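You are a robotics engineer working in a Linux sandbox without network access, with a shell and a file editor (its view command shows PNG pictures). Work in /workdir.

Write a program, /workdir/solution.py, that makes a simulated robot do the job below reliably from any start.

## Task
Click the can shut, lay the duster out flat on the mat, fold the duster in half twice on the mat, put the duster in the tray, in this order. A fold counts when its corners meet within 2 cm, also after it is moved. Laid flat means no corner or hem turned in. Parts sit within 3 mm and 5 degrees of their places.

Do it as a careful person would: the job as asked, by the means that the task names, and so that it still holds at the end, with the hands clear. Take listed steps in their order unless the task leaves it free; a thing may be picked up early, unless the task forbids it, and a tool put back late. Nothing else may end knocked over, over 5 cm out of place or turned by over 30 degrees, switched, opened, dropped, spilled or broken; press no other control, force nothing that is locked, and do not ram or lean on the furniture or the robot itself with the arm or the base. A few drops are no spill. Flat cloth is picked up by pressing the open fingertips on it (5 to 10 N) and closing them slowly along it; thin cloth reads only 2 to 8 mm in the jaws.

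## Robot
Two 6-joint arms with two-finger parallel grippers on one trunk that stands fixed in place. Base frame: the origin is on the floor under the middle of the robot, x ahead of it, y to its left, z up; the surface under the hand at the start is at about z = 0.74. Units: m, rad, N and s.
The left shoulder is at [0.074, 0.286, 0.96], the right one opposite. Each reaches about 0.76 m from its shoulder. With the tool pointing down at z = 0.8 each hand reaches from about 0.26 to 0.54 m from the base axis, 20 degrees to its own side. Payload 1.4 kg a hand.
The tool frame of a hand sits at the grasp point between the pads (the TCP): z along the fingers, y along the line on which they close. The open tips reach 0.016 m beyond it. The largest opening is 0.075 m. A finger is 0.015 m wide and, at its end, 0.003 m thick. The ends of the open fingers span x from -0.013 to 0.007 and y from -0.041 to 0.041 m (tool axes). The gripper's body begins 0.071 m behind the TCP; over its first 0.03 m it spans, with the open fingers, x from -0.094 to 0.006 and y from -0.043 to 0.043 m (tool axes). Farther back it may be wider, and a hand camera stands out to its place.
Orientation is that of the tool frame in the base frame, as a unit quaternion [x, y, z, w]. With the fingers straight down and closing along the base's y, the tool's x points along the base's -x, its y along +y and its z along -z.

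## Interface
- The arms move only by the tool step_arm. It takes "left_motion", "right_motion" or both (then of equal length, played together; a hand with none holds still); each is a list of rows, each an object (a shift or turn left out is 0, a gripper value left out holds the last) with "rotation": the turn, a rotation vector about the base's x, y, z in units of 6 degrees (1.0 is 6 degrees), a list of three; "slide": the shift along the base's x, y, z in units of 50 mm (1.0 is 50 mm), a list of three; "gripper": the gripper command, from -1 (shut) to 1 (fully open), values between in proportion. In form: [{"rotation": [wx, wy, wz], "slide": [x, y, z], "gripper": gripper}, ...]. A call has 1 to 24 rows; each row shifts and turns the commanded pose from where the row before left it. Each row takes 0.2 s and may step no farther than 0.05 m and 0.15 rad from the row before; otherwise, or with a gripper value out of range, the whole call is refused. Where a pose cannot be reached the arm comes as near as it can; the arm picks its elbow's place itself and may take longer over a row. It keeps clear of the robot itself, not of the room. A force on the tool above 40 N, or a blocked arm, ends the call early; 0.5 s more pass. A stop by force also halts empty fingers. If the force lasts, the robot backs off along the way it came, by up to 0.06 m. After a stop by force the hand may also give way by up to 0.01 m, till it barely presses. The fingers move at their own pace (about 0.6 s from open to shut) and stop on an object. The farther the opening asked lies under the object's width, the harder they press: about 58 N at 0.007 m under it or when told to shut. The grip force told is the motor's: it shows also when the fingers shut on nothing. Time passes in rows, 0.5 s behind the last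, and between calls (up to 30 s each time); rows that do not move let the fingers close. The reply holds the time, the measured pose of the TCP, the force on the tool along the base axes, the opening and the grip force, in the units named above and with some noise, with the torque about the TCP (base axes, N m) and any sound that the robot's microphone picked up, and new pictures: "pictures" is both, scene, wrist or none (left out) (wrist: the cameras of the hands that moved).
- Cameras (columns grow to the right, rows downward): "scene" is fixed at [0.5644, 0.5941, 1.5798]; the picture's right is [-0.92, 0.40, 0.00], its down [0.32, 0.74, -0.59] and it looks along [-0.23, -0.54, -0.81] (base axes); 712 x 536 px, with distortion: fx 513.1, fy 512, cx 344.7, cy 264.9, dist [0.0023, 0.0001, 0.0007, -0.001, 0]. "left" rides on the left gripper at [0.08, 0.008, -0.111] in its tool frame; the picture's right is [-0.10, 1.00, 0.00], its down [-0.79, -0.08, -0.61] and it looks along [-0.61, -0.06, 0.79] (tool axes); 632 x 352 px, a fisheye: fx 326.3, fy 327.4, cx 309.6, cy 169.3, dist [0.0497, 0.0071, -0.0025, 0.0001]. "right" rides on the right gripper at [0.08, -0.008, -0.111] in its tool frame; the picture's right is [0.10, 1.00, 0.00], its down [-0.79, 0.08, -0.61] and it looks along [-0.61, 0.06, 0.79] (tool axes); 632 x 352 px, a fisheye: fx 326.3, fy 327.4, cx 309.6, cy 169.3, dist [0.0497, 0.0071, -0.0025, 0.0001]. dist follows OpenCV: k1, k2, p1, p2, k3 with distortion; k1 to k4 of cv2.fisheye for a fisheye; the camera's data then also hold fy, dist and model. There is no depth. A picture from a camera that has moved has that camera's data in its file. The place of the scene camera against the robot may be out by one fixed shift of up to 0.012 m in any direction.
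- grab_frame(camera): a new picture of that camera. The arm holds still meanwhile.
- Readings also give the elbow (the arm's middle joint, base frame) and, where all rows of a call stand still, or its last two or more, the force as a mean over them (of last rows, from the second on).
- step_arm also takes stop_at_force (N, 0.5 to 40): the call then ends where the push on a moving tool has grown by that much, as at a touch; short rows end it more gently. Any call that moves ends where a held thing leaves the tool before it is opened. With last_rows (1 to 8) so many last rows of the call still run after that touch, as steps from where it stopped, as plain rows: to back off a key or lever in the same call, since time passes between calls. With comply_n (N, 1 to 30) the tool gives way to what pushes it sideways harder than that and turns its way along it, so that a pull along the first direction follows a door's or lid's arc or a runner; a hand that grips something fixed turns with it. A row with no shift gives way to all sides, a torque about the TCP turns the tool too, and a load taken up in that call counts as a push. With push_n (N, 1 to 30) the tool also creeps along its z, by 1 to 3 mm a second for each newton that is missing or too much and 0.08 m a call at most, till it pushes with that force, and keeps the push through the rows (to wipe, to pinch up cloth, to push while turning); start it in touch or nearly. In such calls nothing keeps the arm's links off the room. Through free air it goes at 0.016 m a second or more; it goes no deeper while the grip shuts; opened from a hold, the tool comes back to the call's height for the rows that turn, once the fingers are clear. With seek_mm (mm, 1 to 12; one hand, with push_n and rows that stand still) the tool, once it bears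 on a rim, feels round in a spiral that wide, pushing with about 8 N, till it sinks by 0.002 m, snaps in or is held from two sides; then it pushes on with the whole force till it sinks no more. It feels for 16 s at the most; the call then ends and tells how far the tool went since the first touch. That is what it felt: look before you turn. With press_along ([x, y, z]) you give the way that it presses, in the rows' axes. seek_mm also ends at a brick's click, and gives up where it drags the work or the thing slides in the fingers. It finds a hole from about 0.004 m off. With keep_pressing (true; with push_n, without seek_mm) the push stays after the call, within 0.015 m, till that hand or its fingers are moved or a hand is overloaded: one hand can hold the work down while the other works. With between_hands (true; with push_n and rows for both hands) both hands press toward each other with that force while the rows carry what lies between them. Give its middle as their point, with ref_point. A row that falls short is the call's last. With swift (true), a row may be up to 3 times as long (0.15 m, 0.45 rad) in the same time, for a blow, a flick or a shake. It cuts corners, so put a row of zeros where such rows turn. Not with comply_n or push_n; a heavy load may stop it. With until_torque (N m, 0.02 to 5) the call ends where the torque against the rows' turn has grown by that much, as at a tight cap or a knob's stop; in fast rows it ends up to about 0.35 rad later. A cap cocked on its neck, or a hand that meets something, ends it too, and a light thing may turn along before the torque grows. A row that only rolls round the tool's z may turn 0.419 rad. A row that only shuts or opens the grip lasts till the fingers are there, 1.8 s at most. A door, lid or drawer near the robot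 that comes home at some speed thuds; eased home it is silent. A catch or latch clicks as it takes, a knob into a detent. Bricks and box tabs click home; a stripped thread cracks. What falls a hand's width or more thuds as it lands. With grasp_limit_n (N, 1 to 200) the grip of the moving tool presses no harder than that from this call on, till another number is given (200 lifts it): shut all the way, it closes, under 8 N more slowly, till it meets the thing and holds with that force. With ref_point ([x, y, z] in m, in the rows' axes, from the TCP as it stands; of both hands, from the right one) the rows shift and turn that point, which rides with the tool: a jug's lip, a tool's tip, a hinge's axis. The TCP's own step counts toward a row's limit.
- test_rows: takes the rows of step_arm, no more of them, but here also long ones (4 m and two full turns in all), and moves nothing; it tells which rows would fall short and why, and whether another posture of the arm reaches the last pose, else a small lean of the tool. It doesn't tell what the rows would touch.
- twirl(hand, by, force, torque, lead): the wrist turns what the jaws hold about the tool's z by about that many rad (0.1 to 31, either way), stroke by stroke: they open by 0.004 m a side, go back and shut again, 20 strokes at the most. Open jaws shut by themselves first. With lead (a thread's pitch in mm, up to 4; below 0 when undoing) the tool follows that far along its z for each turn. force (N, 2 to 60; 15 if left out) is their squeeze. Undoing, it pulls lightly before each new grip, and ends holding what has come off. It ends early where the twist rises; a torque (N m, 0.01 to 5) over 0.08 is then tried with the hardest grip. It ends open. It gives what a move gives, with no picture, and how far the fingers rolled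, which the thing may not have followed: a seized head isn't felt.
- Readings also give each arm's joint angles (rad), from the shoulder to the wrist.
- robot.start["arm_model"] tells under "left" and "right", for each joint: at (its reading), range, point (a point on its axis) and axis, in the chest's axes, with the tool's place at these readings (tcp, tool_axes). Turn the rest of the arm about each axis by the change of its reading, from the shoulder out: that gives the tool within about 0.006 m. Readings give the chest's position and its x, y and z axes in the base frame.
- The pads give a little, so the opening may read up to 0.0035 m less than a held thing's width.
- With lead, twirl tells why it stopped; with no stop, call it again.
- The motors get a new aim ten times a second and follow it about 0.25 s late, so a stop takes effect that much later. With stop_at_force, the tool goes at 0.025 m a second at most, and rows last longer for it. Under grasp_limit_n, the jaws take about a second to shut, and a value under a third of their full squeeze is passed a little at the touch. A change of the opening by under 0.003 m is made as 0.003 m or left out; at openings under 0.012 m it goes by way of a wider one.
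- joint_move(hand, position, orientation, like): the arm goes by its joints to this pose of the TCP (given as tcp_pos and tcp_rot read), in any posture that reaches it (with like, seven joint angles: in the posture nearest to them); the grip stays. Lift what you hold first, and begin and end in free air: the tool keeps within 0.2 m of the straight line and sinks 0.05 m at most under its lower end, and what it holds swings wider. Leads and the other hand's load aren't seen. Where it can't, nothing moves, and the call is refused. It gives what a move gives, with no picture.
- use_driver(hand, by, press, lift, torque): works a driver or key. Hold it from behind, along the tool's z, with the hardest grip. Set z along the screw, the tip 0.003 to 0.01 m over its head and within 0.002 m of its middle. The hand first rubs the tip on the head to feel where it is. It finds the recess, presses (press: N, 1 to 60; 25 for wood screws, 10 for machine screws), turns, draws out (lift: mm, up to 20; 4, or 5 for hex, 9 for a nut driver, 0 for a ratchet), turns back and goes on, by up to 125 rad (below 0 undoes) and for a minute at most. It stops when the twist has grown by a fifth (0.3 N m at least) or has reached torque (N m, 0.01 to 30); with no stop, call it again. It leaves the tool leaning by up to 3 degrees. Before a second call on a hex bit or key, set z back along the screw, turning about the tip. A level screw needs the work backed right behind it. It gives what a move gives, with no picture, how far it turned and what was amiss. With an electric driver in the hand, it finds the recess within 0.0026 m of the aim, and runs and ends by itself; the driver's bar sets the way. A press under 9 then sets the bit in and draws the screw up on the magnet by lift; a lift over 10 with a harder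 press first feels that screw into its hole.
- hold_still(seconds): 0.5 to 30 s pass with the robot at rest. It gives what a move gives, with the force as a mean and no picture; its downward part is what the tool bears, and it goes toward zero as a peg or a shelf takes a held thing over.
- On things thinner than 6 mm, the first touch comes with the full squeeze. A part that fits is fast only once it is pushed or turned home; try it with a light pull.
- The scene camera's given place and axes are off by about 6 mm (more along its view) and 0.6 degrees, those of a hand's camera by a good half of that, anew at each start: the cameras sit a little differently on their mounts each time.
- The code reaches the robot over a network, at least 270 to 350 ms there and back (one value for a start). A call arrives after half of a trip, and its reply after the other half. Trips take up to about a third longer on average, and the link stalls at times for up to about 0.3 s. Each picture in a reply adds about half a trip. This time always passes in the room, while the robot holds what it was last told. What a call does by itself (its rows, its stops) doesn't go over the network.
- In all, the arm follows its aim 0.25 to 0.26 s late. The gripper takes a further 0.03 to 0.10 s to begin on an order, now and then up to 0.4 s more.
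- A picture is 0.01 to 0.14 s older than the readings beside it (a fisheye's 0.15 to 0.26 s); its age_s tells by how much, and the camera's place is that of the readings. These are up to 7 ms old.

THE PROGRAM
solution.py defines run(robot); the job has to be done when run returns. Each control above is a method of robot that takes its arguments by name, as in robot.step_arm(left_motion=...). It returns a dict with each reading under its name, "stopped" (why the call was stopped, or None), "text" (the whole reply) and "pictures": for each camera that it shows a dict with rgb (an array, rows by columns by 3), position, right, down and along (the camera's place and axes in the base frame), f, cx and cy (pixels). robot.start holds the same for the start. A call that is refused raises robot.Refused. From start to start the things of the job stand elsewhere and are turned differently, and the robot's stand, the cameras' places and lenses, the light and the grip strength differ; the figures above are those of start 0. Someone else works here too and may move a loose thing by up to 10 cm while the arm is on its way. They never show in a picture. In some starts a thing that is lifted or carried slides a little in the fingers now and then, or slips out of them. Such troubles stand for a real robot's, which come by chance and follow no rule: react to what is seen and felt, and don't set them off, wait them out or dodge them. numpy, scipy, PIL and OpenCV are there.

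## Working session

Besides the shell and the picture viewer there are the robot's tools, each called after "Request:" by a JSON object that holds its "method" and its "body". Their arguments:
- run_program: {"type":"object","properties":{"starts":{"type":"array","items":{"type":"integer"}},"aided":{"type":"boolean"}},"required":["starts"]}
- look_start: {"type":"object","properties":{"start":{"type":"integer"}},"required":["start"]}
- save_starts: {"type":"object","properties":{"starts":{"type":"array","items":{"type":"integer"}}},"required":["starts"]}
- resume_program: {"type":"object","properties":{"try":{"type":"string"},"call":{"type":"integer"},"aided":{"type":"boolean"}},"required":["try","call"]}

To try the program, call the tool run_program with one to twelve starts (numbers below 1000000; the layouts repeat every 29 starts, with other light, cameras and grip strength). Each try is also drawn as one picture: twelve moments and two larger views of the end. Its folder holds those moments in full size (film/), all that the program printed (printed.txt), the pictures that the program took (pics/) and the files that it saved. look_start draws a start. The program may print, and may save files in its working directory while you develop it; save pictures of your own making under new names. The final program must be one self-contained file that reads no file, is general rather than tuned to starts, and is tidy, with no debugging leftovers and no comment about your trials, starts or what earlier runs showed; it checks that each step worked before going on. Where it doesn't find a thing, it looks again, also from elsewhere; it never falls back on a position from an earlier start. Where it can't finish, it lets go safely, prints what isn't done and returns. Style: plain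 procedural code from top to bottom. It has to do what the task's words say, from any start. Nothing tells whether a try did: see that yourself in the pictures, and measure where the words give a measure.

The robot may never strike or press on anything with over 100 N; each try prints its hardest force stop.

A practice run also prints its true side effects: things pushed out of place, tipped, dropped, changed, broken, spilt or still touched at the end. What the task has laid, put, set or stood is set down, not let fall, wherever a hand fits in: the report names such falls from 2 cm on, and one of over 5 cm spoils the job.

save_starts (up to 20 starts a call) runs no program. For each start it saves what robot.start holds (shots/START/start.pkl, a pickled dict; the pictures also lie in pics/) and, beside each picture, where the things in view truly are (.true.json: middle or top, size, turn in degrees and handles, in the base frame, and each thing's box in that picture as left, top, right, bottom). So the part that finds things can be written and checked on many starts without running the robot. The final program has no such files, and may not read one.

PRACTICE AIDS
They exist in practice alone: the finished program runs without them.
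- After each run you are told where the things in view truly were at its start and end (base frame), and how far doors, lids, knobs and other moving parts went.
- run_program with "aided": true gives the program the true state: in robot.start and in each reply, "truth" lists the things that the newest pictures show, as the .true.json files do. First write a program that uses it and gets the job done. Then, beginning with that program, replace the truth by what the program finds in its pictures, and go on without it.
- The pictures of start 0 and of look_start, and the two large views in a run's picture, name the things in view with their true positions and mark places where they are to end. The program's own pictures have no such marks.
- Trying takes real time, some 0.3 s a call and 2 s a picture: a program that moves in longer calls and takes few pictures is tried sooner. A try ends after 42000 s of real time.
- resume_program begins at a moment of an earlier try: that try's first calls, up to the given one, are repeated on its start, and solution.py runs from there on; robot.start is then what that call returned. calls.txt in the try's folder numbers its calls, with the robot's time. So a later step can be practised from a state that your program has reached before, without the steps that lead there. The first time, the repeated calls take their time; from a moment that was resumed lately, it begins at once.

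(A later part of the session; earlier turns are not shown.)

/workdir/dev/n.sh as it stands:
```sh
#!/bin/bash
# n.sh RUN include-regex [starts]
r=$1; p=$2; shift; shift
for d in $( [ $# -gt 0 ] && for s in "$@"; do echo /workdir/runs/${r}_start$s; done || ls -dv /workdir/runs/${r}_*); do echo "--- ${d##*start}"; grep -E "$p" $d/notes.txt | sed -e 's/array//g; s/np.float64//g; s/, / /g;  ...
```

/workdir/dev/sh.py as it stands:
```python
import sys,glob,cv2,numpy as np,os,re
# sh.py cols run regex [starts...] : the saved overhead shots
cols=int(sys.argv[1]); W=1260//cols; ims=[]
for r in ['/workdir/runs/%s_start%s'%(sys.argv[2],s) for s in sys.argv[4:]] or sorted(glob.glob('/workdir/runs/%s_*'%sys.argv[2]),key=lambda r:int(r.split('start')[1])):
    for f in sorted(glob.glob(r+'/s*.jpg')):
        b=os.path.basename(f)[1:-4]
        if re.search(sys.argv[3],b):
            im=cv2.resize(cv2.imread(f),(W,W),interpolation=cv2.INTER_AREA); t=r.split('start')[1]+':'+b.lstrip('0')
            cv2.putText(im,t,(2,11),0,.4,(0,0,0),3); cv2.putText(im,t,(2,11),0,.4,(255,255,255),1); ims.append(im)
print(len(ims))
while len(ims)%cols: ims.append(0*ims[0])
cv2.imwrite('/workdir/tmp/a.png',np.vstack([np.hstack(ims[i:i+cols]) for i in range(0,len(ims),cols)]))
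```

```bash
cd /workdir/dev; ./n.sh 074 '^ (tail|next|regrip|side)|== flat|truly t' | sed -E 's/ z \[[^]]*\]//g; s/truly t=[0-9]+ //g; s/(tail|next|regrip) \[[^]]*\]/\1/g' | cut -c1-700; cat ../runs/074_*/notes.txt | grep '^ pinch' | awk '{o=$NF; k=(o<0.8)?"miss":(o<1.6?"thin":"ok"); c[$3" "$5" "k]++} END{for(k in c) print k,c[k]}' | sort;  python3 sh.py 8 074 'truly_t.*0\.[5-9]|truly_t.*1\.0|turned'
```

```text
--- 0
#1 0.24 [10 15 9 11 11 20]| tail 86 0.12 0.08 0.317| next 89 0.16 0.2 0.263|#4 0.95 [29 29 29 26 42 38]|#5 0.94 [29 29 29 26 41 38]| side N 1|#6 0.97 [29 29 30 29 41 41]|#7 0.99 [29 29 30 29 41 41]|== flat True t=353|
--- 1
#1 0.25 [11 17 8 12 13 20]| tail 87 0.12 0.08 0.333| next 93 0.2 0.16 0.259|#4 0.91 [28 27 30 29 40 39]|#5 0.92 [29 26 30 29 41 39]| side N 0|#6 0.98 [28 29 30 29 41 41]|#7 1.00 [29 30 30 29 41 41]| side N 9|#8 0.96 [28 29 30 29 41 41]|#9 1.00 [29 29 30 28 41 41]|== flat True t=473|
--- 3
#1 0.25 [9 16 8 11 10 20]| tail 83 0.08 0.12 0.296| next 89 0.16 0.25 0.244|#4 0.88 [29 23 23 29 30 41]|#5 0.89 [29 22 23 29 30 41]| side N 0|#6 0.89 [29 22 24 29 32 40]|#7 0.91 [29 22 24 29 31 41]| side N 2|#8 0.86 [29 21 25 29 33 40]|#9 0.88 [29 21 25 29 33 41]| side L 92|#11 0.95 [28 26 29 28 41 38]|#12 0.98 [28 26 30 28 41 38]| side N -1|== flat False t=625|
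--- 5
#1 0.22 [9 15 6 12 11 18]|#3 0.32 [15 23 6 13 12 26]| tail 180 0 0 0.191| regrip 180 0 0|#6 0.25 [4 6 9 4 5 5]|#7 0.25 [4 7 9 4 5 4]|#8 0.25 [4 7 9 4 5 4]|#9 0.25 [4 7 9 4 5 4]|#10 0.25 [4 7 9 4 5 4]|== flat False t=470|
--- 8
#1 0.24 [8 16 8 11 9 19]| tail 180 0 0 0.3| next 90 0.2 0.25 0.252|#4 0.96 [28 29 30 29 41 41]|#5 0.98 [29 30 30 29 42 41]|== flat True t=242|
--- 9
#1 0.24 [9 18 10 9 17 14]| tail 84 0.06 0.08 0.224| regrip 117 0.025 0.06| tail 180 0 0 0.301| next 60 0.12 0.0 0.196|#6 0.84 [28 25 26 29 39 38]|#7 0.86 [29 28 24 29 39 39]| side L 85|== flat False t=536|
--- 11
#1 0.22 [7 17 6 11 15 15]| tail 85 0.12 0.04 0.293| next 89 0.16 0.25 0.211|#4 0.79 [24 29 14 30 39 30]|#5 0.80 [25 29 14 29 39 30]| side N -1|#6 0.79 [24 29 14 29 40 28]|#7 0.80 [25 29 14 29 39 29]| side N -6|== flat False t=546|
--- 14
#1 0.22 [10 19 7 14 17 20]| tail 67 0.06 0.16 0.338| next 89 0.16 0.2 0.251|#4 0.89 [28 27 30 29 41 39]|#5 0.95 [28 29 30 29 41 41]| side R -86|#7 0.99 [29 29 29 30 42 41]|#8 1.00 [29 28 29 30 41 41]|== flat True t=377|
--- 16
#1 0.29 [10 17 10 10 12 19]| tail 89 0.06 0.08 0.32| next 89 0.2 0.2 0.264|#4 0.94 [28 29 29 29 41 40]|#5 0.97 [29 30 29 28 41 40]|== flat True t=300|
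--- 17
#1 0.24 [9 18 8 12 11 20]| tail 92 0.12 0.06 0.297| next 90 0.2 0.25 0.248|#4 0.90 [28 26 30 29 40 39]|#5 0.94 [29 27 30 30 40 40]| side N -2|#6 0.93 [28 27 30 29 41 40]|#7 0.97 [28 29 30 29 42 40]|== flat True t=335|
--- 21
#1 0.21 [8 14 7 12 8 20]| tail 135 0.16 0.025 0.35| next 90 0.2 0.2 0.244|#4 0.82 [28 26 28 20 35 37]|#5 0.85 [28 25 28 20 35 37]| side N -5|#6 0.85 [29 25 29 20 35 38]|#7 0.87 [29 26 29 20 35 38]| side N 0|#8 0.82 [28 25 29 17 32 38]|#9 0.83 [28 25 29 17 32 38]| side R -98|== flat False t=559|
--- 28
#1 0.24 [9 16 9 11 11 20]| tail 180 0 0 0.3| next 90 0.16 0.12 0.253|#4 0.87 [29 24 29 28 37 41]|#5 0.91 [29 23 29 29 37 41]| side N -3|#6 0.97 [29 28 30 29 41 41]|#7 0.98 [29 29 30 29 41 41]|== flat True t=368|
<genexpr> 40 miss 3
<genexpr> 40 ok 11
take_corner 40 miss 2
take_corner 40 ok 11
take_corner 40 thin 2
take_corner 58 ok 43
take_corner 58 thin 3
50
```

View /workdir/tmp/a.png

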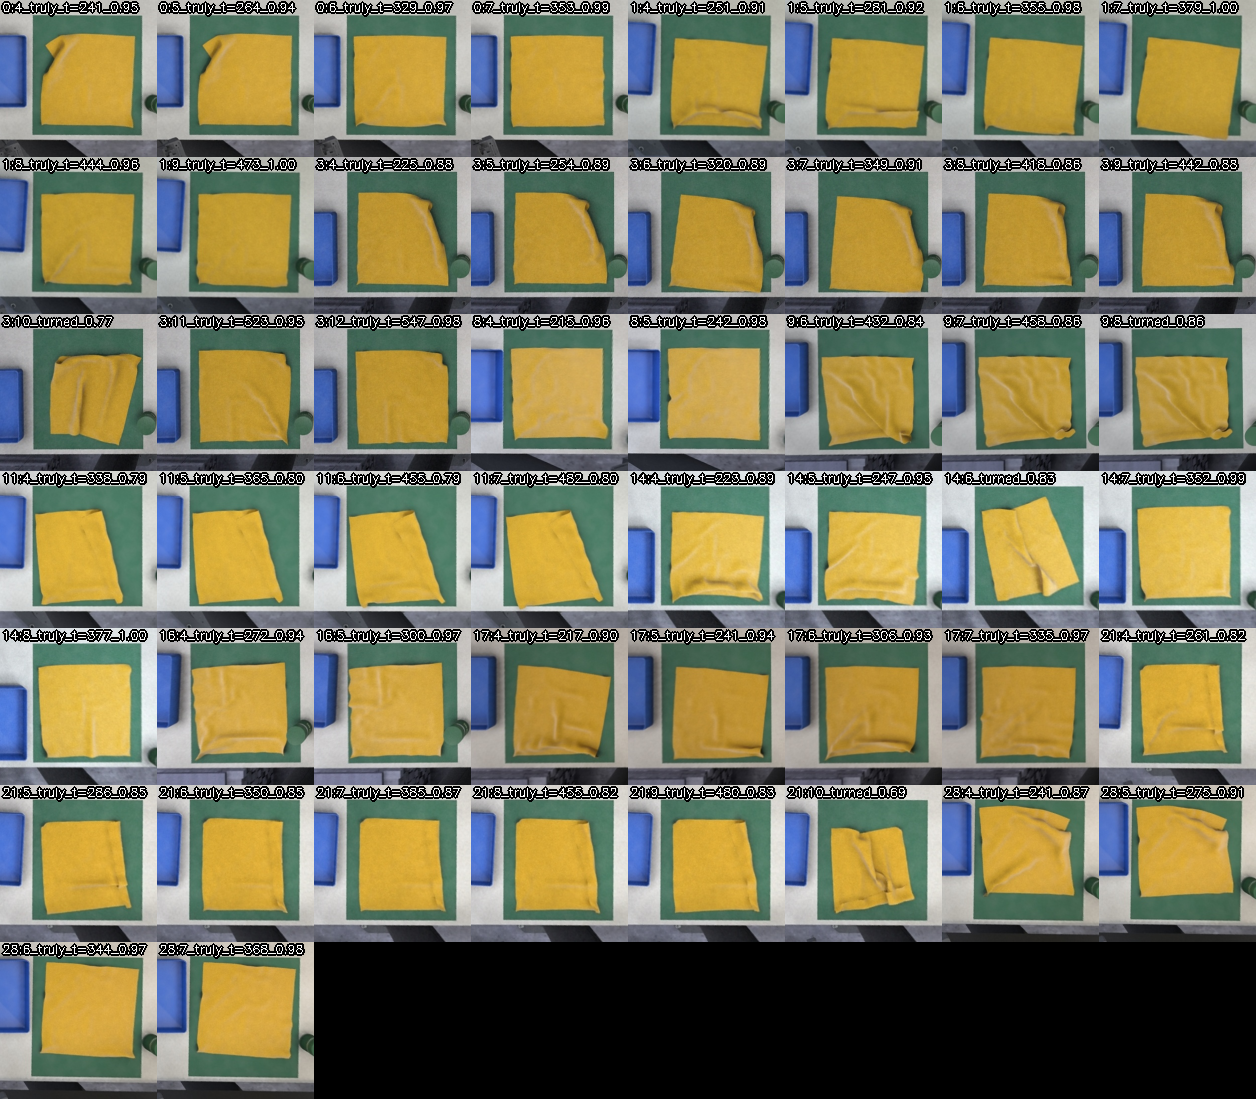

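```bash
cd /workdir/dev; wc -l *.py | tail -60; cat m.sh; cat core.py
```

```text
    17 e21.py
    12 e22.py
    33 e23.py
    10 e24.py
     5 e25.py
    20 e26.py
    10 e27.py
     8 e28.py
     8 e29.py
    27 e3.py
     7 e30.py
    16 e31.py
    21 e32.py
    15 e33.py
    41 e34.py
    16 e35.py
    29 e36.py
    16 e4.py
    21 e5.py
    21 e6.py
    10 e7.py
    28 e8.py
    14 e9.py
    11 ed.py
    16 flats.py
   190 fold.py
   172 fold_mid.py
   131 fold_old.py
   171 fold_two.py
    10 hangs.py
     9 high.py
    23 laid.py
    11 last.py
     8 misses.py
    51 off.py
     4 ov.py
    14 pick.py
   111 see.py
    12 sh.py
    17 sheet.py
    11 some.py
     7 t1.py
    10 t10.py
    16 t11.py
     8 t2.py
     5 t3.py
    18 t4.py
     9 t5.py
     8 t6.py
    12 t7.py
     9 t8.py
    16 t9.py
   110 things.py
     9 tops.py
    67 tray.py
     1 v.py
    51 vis0.py
     9 wf.py
     4 x.py
  3476 total
#!/bin/bash
cd /workdir/dev; ./mk.sh core.py things.py can.py tray.py see.py cloth.py fold.py dbg.py "$@"
import cv2
import numpy as np
from scipy.optimize import least_squares
from scipy.spatial.transform import Rotation

HANDS = ("left", "right")
SIDE = {"left": 1.0, "right": -1.0}
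OTHER = {"left": "right", "right": "left"}
UP = np.array([0.0, 0.0, 1.0])
TABLE = 0.74
OPEN = 0.075
DOWN_TOOL = np.diag([-1.0, 1.0, -1.0])
TIP = np.array([0.003, 0.0, 0.016])
ERROR_TERMS = 24

S = {}


# ---------------------------------------------------------------- geometry

def unit(v):
    v = np.asarray(v, float)
    return v / (np.linalg.norm(v) + 1e-12)


def length(v):
    return float(np.linalg.norm(v))


def rot(v):
    return cv2.Rodrigues(np.asarray(v, float))[0]


def rotvec(R):
    return Rotation.from_matrix(R).as_rotvec()


def heading(v):
    return float(np.degrees(np.arctan2(v[1], v[0])))


def direction(degrees):
    return np.array([np.cos(np.radians(degrees)), np.sin(np.radians(degrees))])


def wrap(degrees, period=360.0):
    return (degrees + period / 2) % period - period / 2


def above(xy, level):
    return np.array([xy[0], xy[1], TABLE + level])


# ---------------------------------------------------------------- arm model

def tool(yaw, pitch=0.0):
    """Fingers down, turned by yaw and leaning forward by pitch (degrees)."""
    return rot([0, 0, np.radians(yaw)]) @ rot([0, -np.radians(pitch), 0]) @ DOWN_TOOL


def shoulder(hand):
    return np.array([0.06, 0.3 * SIDE[hand], 0.96])


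def arm_chain(hand, p, R):
    """Joint points and axes for a TCP pose, and how far it is from the arm's limits."""
    upper, fore = 0.264, 0.2523
    wrist = p - 0.044 * R[:, 0] - 0.1663 * R[:, 2]
    w = wrist - shoulder(hand)
    Z = rot([0, 0, np.arctan2(w[1], w[0])])
    M = Z.T @ R @ DOWN_TOOL
    pitch, side, roll = np.arctan2(M[0, 2], M[2, 2]), -np.arcsin(np.clip(M[1, 2], -1, 1)), np.arctan2(M[1, 0], M[1, 1])
    x, z = np.hypot(w[0], w[1]) - 0.02 + 0.074 * np.sin(pitch), w[2] + 0.074 * np.cos(pitch)
    span = np.hypot(x, z)
    bend = np.arccos(np.clip((span ** 2 - upper ** 2 - fore ** 2) / (2 * upper * fore), -1, 1))
    lift = np.arctan2(x, z) - np.arctan2(fore * np.sin(bend), upper + fore * np.cos(bend))
    elbow = bend + 0.2402
    room = min((upper + fore - span) * 8, 3.054 - elbow, 1.536 - abs(pitch + np.pi - lift - elbow),
               1.536 - abs(side), 2.059 - abs(roll), lift + 1.2)
    P = Z @ rot([0, pitch, 0])
    top = shoulder(hand) + 0.02 * Z[:, 0]
    points = [shoulder(hand), top, top + upper * Z @ [np.sin(lift), 0, np.cos(lift)], wrist + 0.074 * P[:, 2], wrist, wrist]
    return np.array(points), np.array([UP, Z[:, 1], Z[:, 1], Z[:, 1], P[:, 0], R[:, 2]]), room


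def error_basis(hand, p, R):
    """Turn and shift of the tool for each kind of error: joint zeros, mounts, sag and link lengths."""
    points, axes, _ = arm_chain(hand, p, R)
    joint = np.c_[axes, np.cross(axes, p - points)]
    load = np.sum(axes * np.cross(p - 0.04 * R[:, 0] - 0.13 * R[:, 2] - points, -UP), axis=1)
    eye, none = np.eye(3), np.zeros((3, 3))
    links = np.diff(points[1:5], axis=0)
    return np.vstack([0.03 * joint,
                      0.012 * np.c_[eye, np.cross(eye, p - points[0])][:2], 0.007 * np.c_[none, eye],
                      0.008 * np.c_[R.T, none], 0.005 * np.c_[none, R.T],
                      0.1 * (joint * load[:, None])[1:5],
                      0.003 * np.c_[none, links / np.linalg.norm(links, axis=1, keepdims=True)]]).T


def read_pose(hand, reply=None):
    reply = reply or S["reply"]
    return np.array(reply[hand + "_tcp_pos"], float), Rotation.from_quat(reply[hand + "_tcp_rot"]).as_matrix()


def to_true(hand, p, R):
    """Where the fingertips truly are when the arm reads this pose."""
    e = error_basis(hand, p, R) @ S["error"][hand]
    R = rot(e[:3]) @ R
    return p + e[3:] + R @ (TIP + S["tip"][hand]), R


def to_read(hand, tip, R):
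    p, Q = tip - R @ TIP, R
    for _ in range(3):
        e = error_basis(hand, p, Q) @ S["error"][hand]
        p, Q = tip - e[3:] - R @ (TIP + S["tip"][hand]), rot(-e[:3]) @ R
    return p, Q


def pose(hand):
    return to_true(hand, *read_pose(hand))


def aim(hand):
    return to_true(hand, *S["aim"][hand])


def hand_points(tip, R, width):
    """Points on the fingers, the gripper's body and, last, the camera."""
    fingers = [(x, side * (width / 2 + 0.003 + 0.27 * s), -s) for s in (0, 0.015, 0.03, 0.05, 0.07) for side in (-1, 1)
               for x in (0.004, -0.006 - 0.45 * s, -0.016 - 0.9 * s)]
    body = [(x, y, -s) for x in (0.005, -0.045, -0.097) for y in (-0.05, 0, 0.05) for s in (0.087, 0.13, 0.18)]
    return tip + np.array(fingers + body + [(0.04, 0, -0.135), (0.08, 0, -0.121)]) @ R.T


def clearance(points, posts):
    """The least distance from points to upright posts given by their tops."""
    d = points[:, None] - posts[None]
    d[..., 2] = np.maximum(d[..., 2], 0)
    return float(np.sqrt((d ** 2).sum(2).min())) if len(posts) else 1.0


def margin(hand, tip, R):
    """How easily a pose is reached: below 0 not at all, from 0.2 on freely. The robot's own beam and post count."""
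    p, Q = to_read(hand, np.asarray(tip, float), R)
    points = hand_points(p + Q @ TIP, Q, OPEN)
    beam = np.maximum(points[:, 0] - 0.172, points[:, 2] - 0.86).min()
    post = length((points[-1] - shoulder(hand))[:2]) - 0.095
    return min(arm_chain(hand, p, Q)[2], 16 * beam, 16 * post)


def easiest(hand, tip, turns):
    """The first of these turns that the arm reaches with ease, or else the best."""
    tip, best = np.asarray(tip, float), None
    for R in turns:
        room = min(margin(hand, tip, R), 0.2)
        if best is None or room > best[0]:
            best = room, R
        if room >= 0.2:
            break
    return tip, best[1]


def posed(hand, tip, yaw, lean=0.0, most=35.0):
    """A pose at this point with both fingertips level, leaning as nearly as it can by lean."""
    return easiest(hand, tip, (tool(yaw, pitch) for pitch in sorted(np.arange(-20, most + 0.1, 2.5), key=lambda pitch: abs(pitch - lean))))


def reaching(hand, tip, R):
    """A pose at this point, turned like R but leaning away from the shoulder as far as the arm needs."""
    outward = heading(tip - shoulder(hand))
    return easiest(hand, tip, (tool(outward, tilt) @ tool(outward).T @ R for tilt in np.arange(0, 70, 2.5)))


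# ---------------------------------------------------------------- motion

def line(hand, start, goal, step=0.03, rows=None):
    """Poses along a straight way; the wrist rolls the way round that it can."""
    (p0, R0), (p1, R1) = start, goal
    y0, y1 = (heading(p - shoulder(hand)) + wrap(heading(R[:, 1]) - 90 - heading(p - shoulder(hand))) for p, R in (start, goal))
    L0, L1 = tool(y0).T @ R0, tool(y1).T @ R1
    lean = rotvec(L1 @ L0.T)
    rows = rows or max(1, int(np.ceil(max(length(p1 - p0) / step, np.hypot(length(lean), np.radians(y1 - y0)) / 0.13))))
    return [(p0 + (p1 - p0) * t, tool(y0 + (y1 - y0) * t) @ rot(lean * t) @ L0) for t in np.arange(1, rows + 1) / rows]


def play(paths, widths=None, **options):
    """Send true fingertip poses, one a row (None holds still), with the openings wanted in each row."""
    widths = widths or {}
    count, pace = max(len(path) for path in paths.values()), 3 if options.get("swift") else 1
    for first in range(0, count, 24):
        motions, last = {}, min(count, first + 24)
        for hand, path in paths.items():
            rows = motions[hand + "_motion"] = []
            for k in range(first, last):
                p0, R0 = S["aim"][hand]
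                p, R = to_read(hand, *path[k]) if k < len(path) and path[k] is not None else (p0, R0)
                slide, turn = p - p0, rotvec(R @ R0.T)
                slide, turn = slide * min(1, pace * 0.0495 / (length(slide) + 1e-9)), turn * min(1, pace * 0.148 / (length(turn) + 1e-9))
                rows.append({"slide": (slide / 0.05).tolist(), "rotation": (turn / np.radians(6)).tolist()})
                if hand in widths:
                    width = np.atleast_1d(widths[hand])
                    rows[-1]["gripper"] = float(np.clip(2 * width[min(k, len(width) - 1)] / OPEN - 1, -1, 1))
                S["aim"][hand] = p0 + slide, rot(turn) @ R0
        extra = {k: v for k, v in options.items() if k != "pictures" or last == count}
        S["reply"] = S["robot"].step_arm(**motions, **extra)
        S["heard"] += str(S["reply"].get("heard") or "")
        short = [hand for hand in paths if S["reply"]["stopped"] or hand + " hand out of reach" in S["reply"]["text"]]
        for hand in short:
            S["aim"][hand] = read_pose(hand)
        if short:
            return False
        if "push_n" in options:
            for hand in paths:
                S["aim"][hand][0][2] = read_pose(hand)[0][2] - options["push_n"] / 800
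    return True


def move(goals, step=0.04, widths=None, rest=0, **options):
    """Straight lines to the goals, all hands arriving together."""
    starts = {hand: aim(hand) for hand in goals}
    rows = max(len(line(hand, starts[hand], goals[hand], step)) for hand in goals)
    return play({hand: line(hand, starts[hand], goals[hand], rows=rows) + [None] * rest for hand in goals}, widths, **options)


def shift(hands, offset, step=0.03, **options):
    return move({hand: (aim(hand)[0] + offset, aim(hand)[1]) for hand in hands}, step, **options)


def grip(hands, widths, **options):
    return play({hand: [None] * len(widths) for hand in hands}, {hand: widths for hand in hands}, **options)


def opening(hand):
    return S["reply"][hand + "_opening"]


def height(hand):
    return pose(hand)[0][2] - TABLE


def blocked(hand):
    """Whether something holds the hand up."""
    return aim(hand)[0][2] - pose(hand)[0][2] < -0.022 or S["reply"][hand + "_wrist_force"][2] > 16


def settle(places, tolerance=0.002, tries=3, loose=0.008):
    """Make up for the joints' friction till the fingertips read at these places."""
    for _ in range(tries):
        off = {hand: places[hand] - pose(hand)[0] for hand in places}
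        if not tolerance < max(map(length, off.values())) < 0.035 or any(map(blocked, places)):
            break
        if not move({hand: (aim(hand)[0] + off[hand], aim(hand)[1]) for hand in places}, 0.012, rest=1):
            return False
    return max(length(places[hand] - pose(hand)[0]) for hand in places) < loose


def lower(hand, p, R, **options):
    """Come down the last few centimetres onto a point, straight from above."""
    return (margin(hand, p, R) > 0.05 and move({hand: (p + 0.02 * UP, R)}, 0.015, rest=1, **options)
            and settle({hand: p + 0.018 * UP}, 0.003, 2, loose=0.015) and not blocked(hand)
            and shift([hand], -0.016 * UP, 0.006, rest=1) and settle({hand: p}))


def travel(goals, level=0.12, widths=None, **options):
    """Go to the goals over the top of everything on the table."""
    paths = {}
    for hand, (p, R) in goals.items():
        here = aim(hand)
        rise, over = (reaching(hand, above(q, level), Q) if q[2] < TABLE + level - 0.01 else (q, Q) for q, Q in (here, (p, R)))
        paths[hand] = line(hand, here, rise, 0.035) + line(hand, rise, over, 0.045) + line(hand, over, (p, R), 0.025) + [None] * 2
    arrived = play(paths, widths, **options)
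    for hand, goal in goals.items():
        if length(pose(hand)[0] - aim(hand)[0]) > 0.012 and margin(hand, *goal) > 0.05:
            S["aim"][hand] = read_pose(hand)[0], S["aim"][hand][1]
    return arrived


def shut(hands, rows=3, **options):
    """Close the fingers; true if each hand then holds something."""
    grip(hands, list(np.linspace(max(map(opening, hands)), 0, rows + 1)[1:]), **options)
    for _ in range(3):
        if S["reply"]["stopped"]:
            grip(hands, [0], **options)
    return holding(hands)


def holding(hands):
    return all(0.0003 < opening(hand) < 0.018 for hand in hands)


# ---------------------------------------------------------------- cameras

def lens(cam):
    return np.array([cam["f"], cam.get("fy", cam["f"])]), np.array([cam["cx"], cam["cy"]]), np.array(cam.get("dist", [0.0] * 5), float)


def rays(cam, pixels):
    """Unit rays through pixels, in the camera's own axes."""
    f, centre, dist = lens(cam)
    m = (np.asarray(pixels, float).reshape(-1, 2) - centre) / f
    if cam.get("model") == "fisheye":
        bent = angle = np.linalg.norm(m, axis=1) + 1e-9
        for _ in range(6):
            angle = bent / np.polyval(np.r_[dist[3::-1], 1], angle ** 2)
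        return np.c_[m * (np.sin(angle) / bent)[:, None], np.cos(angle)]
    d = np.c_[cv2.undistortPoints(m[:, None], np.eye(3), dist)[:, 0], np.ones(len(m))] if len(m) else np.zeros((0, 3))
    return d / np.linalg.norm(d, axis=1, keepdims=True)


def pixels_of(cam, d):
    """Pixels of directions given in the camera's own axes."""
    f, centre, dist = lens(cam)
    if cam.get("model") == "fisheye":
        r = np.hypot(d[:, 0], d[:, 1]) + 1e-12
        angle = np.minimum(np.arctan2(r, d[:, 2]), 1.6)
        return d[:, :2] * (angle * np.polyval(np.r_[dist[3::-1], 1], angle ** 2) / r)[:, None] * f + centre
    x, y = np.clip(d[:, :2] / np.maximum(d[:, 2:], 1e-3), -2, 2).T
    r2 = x * x + y * y
    k = 1 + dist[0] * r2 + dist[1] * r2 ** 2 + dist[4] * r2 ** 3
    return np.c_[x * k + 2 * dist[2] * x * y + dist[3] * (r2 + 2 * x * x),
                 y * k + 2 * dist[3] * x * y + dist[2] * (r2 + 2 * y * y)] * f + centre


def camera_pose(view, e=None):
    """The camera's true place and axes."""
    if e is None:
        e = view["basis"] @ S["error"][view["name"]]
    E = rot(e[:3])
    return view["pivot"] + e[3:] + E @ (view["position"] - view["pivot"]), E @ view["axes"]


def project(view, points):
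    place, axes = camera_pose(view)
    return pixels_of(view, (np.asarray(points, float).reshape(-1, 3) - place) @ axes)


def on_plane(view, pixels, level=0.0):
    """Where pixels lie on a level plane at this height over the table."""
    place, axes = camera_pose(view)
    d = rays(view, pixels) @ axes.T
    return place[:2] + d[:, :2] * ((TABLE + level - place[2]) / np.minimum(d[:, 2], -0.02))[:, None]


def sample(image, pixels):
    q = np.asarray(pixels, np.float32)
    flat = q.reshape(len(q), -1, 2)
    return cv2.remap(image, flat, None, cv2.INTER_LINEAR, borderMode=cv2.BORDER_REPLICATE).reshape(q.shape[:-1] + image.shape[2:])


def make_view(name, reply, picture):
    """A picture with what is needed to place it, in white-balanced log colours."""
    view = dict(picture, name=name, position=np.array(picture["position"], float))
    u, _, vt = np.linalg.svd(np.array([picture["right"], picture["down"], picture["along"]], float).T)
    view["axes"] = u @ vt
    if name == "scene":
        view["pivot"], view["basis"] = view["position"], np.diag([0.01] * 3 + [0.01] * 3)
    else:
        view["pivot"], view["tool"] = read_pose(name, reply)
        view["basis"], view["opening"] = error_basis(name, view["pivot"], view["tool"]), reply[name + "_opening"]
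    x = cv2.GaussianBlur(picture["rgb"].astype(np.float32), (0, 0), 0.8) + 4
    top = x.max(2)
    pale = (x.min(2) > 0.75 * top) & (top > np.percentile(top, 60)) & (top < 250)
    if name not in S["white"] and pale.sum() > 2000:
        S["white"][name] = np.median(x[pale], axis=0)
    white = S["white"].get(name, np.ones(3, np.float32))
    view["log"] = np.log(x * (white.mean() / white)).astype(np.float32)
    return view


def colour(log, name):
    r, g, b = log.transpose(2, 0, 1)
    if name == "green":
        return (g - r > 0.3) & (g - b > 0.08)
    if name == "greenish":
        return (g - r > 0.08) & (g - b > 0.06)
    if name == "blue":
        return (b - r > 0.55) & (b - g > 0.35)
    return (r - b > 0.33) & (r - g > 0.03) & (r - g < 0.6) & (g - b > 0.17)


def overhead(view, centre, half, level, cell):
    """The picture spread on a level plane: the places of the cells, their colours and which of them it covers."""
    steps = np.arange(-half, half, cell)
    grid = np.stack(np.meshgrid(steps, steps, indexing="ij"), -1) + centre[:2]
    pixels = project(view, np.c_[grid.reshape(-1, 2), np.full(len(steps) ** 2, TABLE + level)]).reshape(grid.shape)
    return grid, sample(view["log"], pixels), np.all((pixels > 1) & (pixels < np.array(view["log"].shape[1::-1]) - 2), axis=-1)


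def blobs(mask, smallest):
    """The connected parts of a mask, largest first."""
    count, labels, stats, _ = cv2.connectedComponentsWithStats(mask.astype(np.uint8))
    return [labels == i for i in np.argsort(-stats[1:, 4]) + 1 if stats[i, 4] >= smallest]


def tidy(mask, size=3):
    return cv2.morphologyEx(mask.astype(np.uint8), cv2.MORPH_OPEN, np.ones((size, size), np.uint8)) > 0


def outline(mask):
    """Border pixels of a mask, and the outward direction at each."""
    contours, _ = cv2.findContours(mask.astype(np.uint8), cv2.RETR_LIST, cv2.CHAIN_APPROX_NONE)
    if not contours:
        return np.zeros((0, 2)), np.zeros((0, 2))
    p = np.vstack(contours)[:, 0]
    soft = cv2.GaussianBlur(mask.astype(np.float32), (0, 0), 2.5)
    n = -np.c_[cv2.Sobel(soft, -1, 1, 0)[p[:, 1], p[:, 0]], cv2.Sobel(soft, -1, 0, 1)[p[:, 1], p[:, 0]]]
    inside = (p.min(1) > 5) & (p[:, 0] < mask.shape[1] - 6) & (p[:, 1] < mask.shape[0] - 6)
    return p[inside].astype(float), (n / (np.linalg.norm(n, axis=1, keepdims=True) + 1e-9))[inside]


def table_border(view, mask):
    """Exact pixels of a dark mask's border where the pale table lies behind it."""
    p, n = outline(mask)
    if not len(p):
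        return p
    t = np.arange(-3, 5.1, 0.5)
    r, g, b = sample(view["log"], p[:, None] + n[:, None] * t[:, None]).transpose(2, 0, 1)
    good = (np.abs(r - g)[:, -1] < 0.1) & (np.abs(b - g)[:, -1] < 0.12) & (r[:, -1] - r[:, 0] > 0.7)
    v = np.exp(r)
    share = np.clip((v[:, -1:] - v) / (v[:, -1:] - v[:, :1] + 1e-6), 0, 1)
    return (p + n * (t[0] - 0.25 + 0.5 * share.sum(1))[:, None])[good]


# ---------------------------------------------------------------- calibration on the mat's edges

def mat_corners(mat=None):
    x, y, turn, a, b = S["mat"] if mat is None else mat
    return np.array([[a, b], [-a, b], [-a, -b], [a, -b]]) @ rot([0, 0, turn])[:2, :2].T + [x, y]


def mat_pixels(view):
    parts = blobs(tidy(colour(view["log"], "green"), 5), 600)
    if not parts:
        return np.zeros((0, 2))
    return table_border(view, np.any([m for m in parts if m.sum() > 0.2 * parts[0].sum()], axis=0))


def edge_misfit(view, x, sides=None):
    """Pixel distances from the seen mat edge to the model; x is the camera's error, then the mat."""
    place, axes = camera_pose(view, x[:6])
    d = view["edge"] @ axes.T
    a = np.c_[mat_corners(x[6:]), np.full(4, TABLE)] - place
    b = np.roll(a, -1, axis=0)
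    n = np.cross(a, b)
    n /= np.linalg.norm(n, axis=1, keepdims=True)
    off = d @ n.T
    if sides is None:
        a, b = (v / np.linalg.norm(v, axis=1, keepdims=True) for v in (a, b))
        beyond = np.maximum(0, np.maximum(-d @ np.cross(n, a).T, -d @ np.cross(b, n).T))
        sides = np.argmin(np.hypot(off, beyond), axis=1)
    return off[np.arange(len(d)), sides] * view["f"], sides


def calibrate(scales=(3.0, 1.5)):
    """Fit the mat, the scene camera and both arms' errors to all mat edges seen so far."""
    spans = {"scene": slice(5, 11), "left": slice(11, 11 + ERROR_TERMS), "right": slice(11 + ERROR_TERMS, None)}
    for scale in scales:
        x = np.r_[S["mat"], S["error"]["scene"], S["error"]["left"], S["error"]["right"]]
        prior = np.r_[np.full(5, 1 / 0.03 ** 2), np.ones(len(x) - 5)]
        H, g = np.diag(prior), prior * (x - np.r_[S["mat_seen"], np.zeros(len(x) - 5)])
        for view in S["edges"]:
            local = np.r_[view["basis"] @ S["error"][view["name"]], S["mat"]]
            r, sides = edge_misfit(view, local)
            J = np.array([edge_misfit(view, local + 1e-5 * e, sides)[0] - r for e in np.eye(11)]).T / 1e-5
            A = np.zeros((len(r), len(x)))
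            A[:, :5], A[:, spans[view["name"]]] = J[:, 6:], J[:, :6] @ view["basis"]
            w = (2.0 if view["name"] == "scene" else 0.25) / (1 + (r / scale) ** 2)
            H, g = H + A.T @ (A * w[:, None]), g + A.T @ (w * r)
        x -= np.linalg.solve(H, g)
        S["mat"] = x[:5]
        S["error"] = {name: x[span] for name, span in spans.items()}


def remember_edges(view):
    edge = mat_pixels(view)
    if len(edge) >= 40:
        edge = edge[np.linspace(0, len(edge) - 1, 200 if view["name"] == "scene" else 48).astype(int)]
        S["edges"].append(dict({k: view[k] for k in ("name", "position", "axes", "pivot", "basis", "f")}, edge=rays(view, edge)))


def views(learn=True):
    """The pictures of the last reply; the mat's edges in them refine the calibration."""
    found = {name: make_view(name, S["reply"], picture) for name, picture in S["reply"].get("pictures", {}).items()}
    if learn:
        for name in HANDS:
            if name in found:
                remember_edges(found[name])
        calibrate()
    return found


def look(name="scene"):
    return make_view(name, S["reply"], S["robot"].grab_frame(camera=name)["pictures"][name])


def find_fingertips(hand, shots):
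    """How far the fingertips lie from where the hand's camera expects them."""
    view = shots[0]
    bright = np.max([2.5 * np.exp(v["log"].max(2)) - 1.5 * np.exp(v["log"].min(2)) for v in shots], axis=0)

    def expected(offset):
        tips = view["pivot"] + (offset + [[0.0065, -0.0388, 0.0135], [0.0065, 0.0388, 0.0135]]) @ view["tool"].T
        return pixels_of(view, (tips - view["position"]) @ view["axes"])

    seen = []
    for u, v in np.round(expected(np.zeros(3))).astype(int):
        patch = cv2.resize(bright[v - 30:v + 45, u - 30:u + 30], None, fx=4, fy=4, interpolation=cv2.INTER_LINEAR)
        dark = blobs(patch < 0.6 * np.percentile(patch, 5) + 0.4 * np.percentile(patch, 50), 1000)
        if not dark or dark[0][0].any():
            return np.zeros(3)
        rows, columns = np.nonzero(dark[0])
        seen.append([u - 30.4 + columns[rows < rows.min() + 8].mean() / 4, v - 30.4 + rows.min() / 4])
    fit = least_squares(lambda d: np.r_[(expected(d) - seen).ravel(), d / 0.008], np.zeros(3))
    return fit.x if length(fit.x) < 0.015 else np.zeros(3)


def begin(robot):
    S.clear()
    S.update(robot=robot, reply=robot.start, edges=[], white={}, heard="", bite={}, tip={hand: np.zeros(3) for hand in HANDS},
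             error={"scene": np.zeros(6), "left": np.zeros(ERROR_TERMS), "right": np.zeros(ERROR_TERMS)})
    S["aim"] = {hand: read_pose(hand) for hand in HANDS}


def find_mat(view):
    if len(mat_pixels(view)) < 200:
        return False
    points = on_plane(view, outline(blobs(tidy(colour(view["log"], "green"), 7), 1)[0])[0])
    centre, size, turn = cv2.minAreaRect(points.astype(np.float32))
    if abs(wrap(turn, 180)) > 45:
        size = size[::-1]
    S["mat"] = S["mat_seen"] = np.r_[centre, np.radians(wrap(turn, 90)), np.array(size) / 2]
    remember_edges(view)
    calibrate((30, 10, 3))
    return True


def parked(hand):
    return np.array([0.22, 0.41 * SIDE[hand], 0.97]), tool(20 * SIDE[hand])


def park(hands=HANDS):
    """Bring the open hands out of the scene camera's way; an arm that is stuck draws back a little first."""
    for _ in range(3):
        if travel({hand: parked(hand) for hand in hands}, widths={hand: OPEN for hand in hands}):
            break
        for hand in hands:
            p, R = pose(hand)
            move({hand: reaching(hand, p + 0.04 * unit(above(shoulder(hand) + [0.25, 0, 0], 0.25) - p), R)})


def survey():
    """Find the mat, then view it with both hands to learn where the arms truly are."""
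    park()
    if not find_mat(look()):
        return False
    x, y = S["mat"][:2]
    shots = {hand: [] for hand in HANDS}
    plan = [((-0.20, 0.20, 0.22), 35, 0), ((-0.02, 0.20, 0.13), 75, 10), ((-0.17, 0.13, 0.11), 5, 15), ((-0.10, 0.17, 0.20), 45, 25)]
    for (dx, dy, level), yaw, pitch in plan:
        move({hand: posed(hand, above((max(x + dx, 0.23), y + dy * SIDE[hand]), level), -yaw * SIDE[hand], pitch) for hand in HANDS},
             0.048, rest=2, pictures="wrist")
        for hand, view in views(False).items():
            shots[hand].append(view)
            remember_edges(view)
    calibrate((40, 20, 10, 5, 3, 1.5, 1.5))
    for hand in HANDS:
        S["tip"][hand] = find_fingertips(hand, shots[hand])
    return True
```

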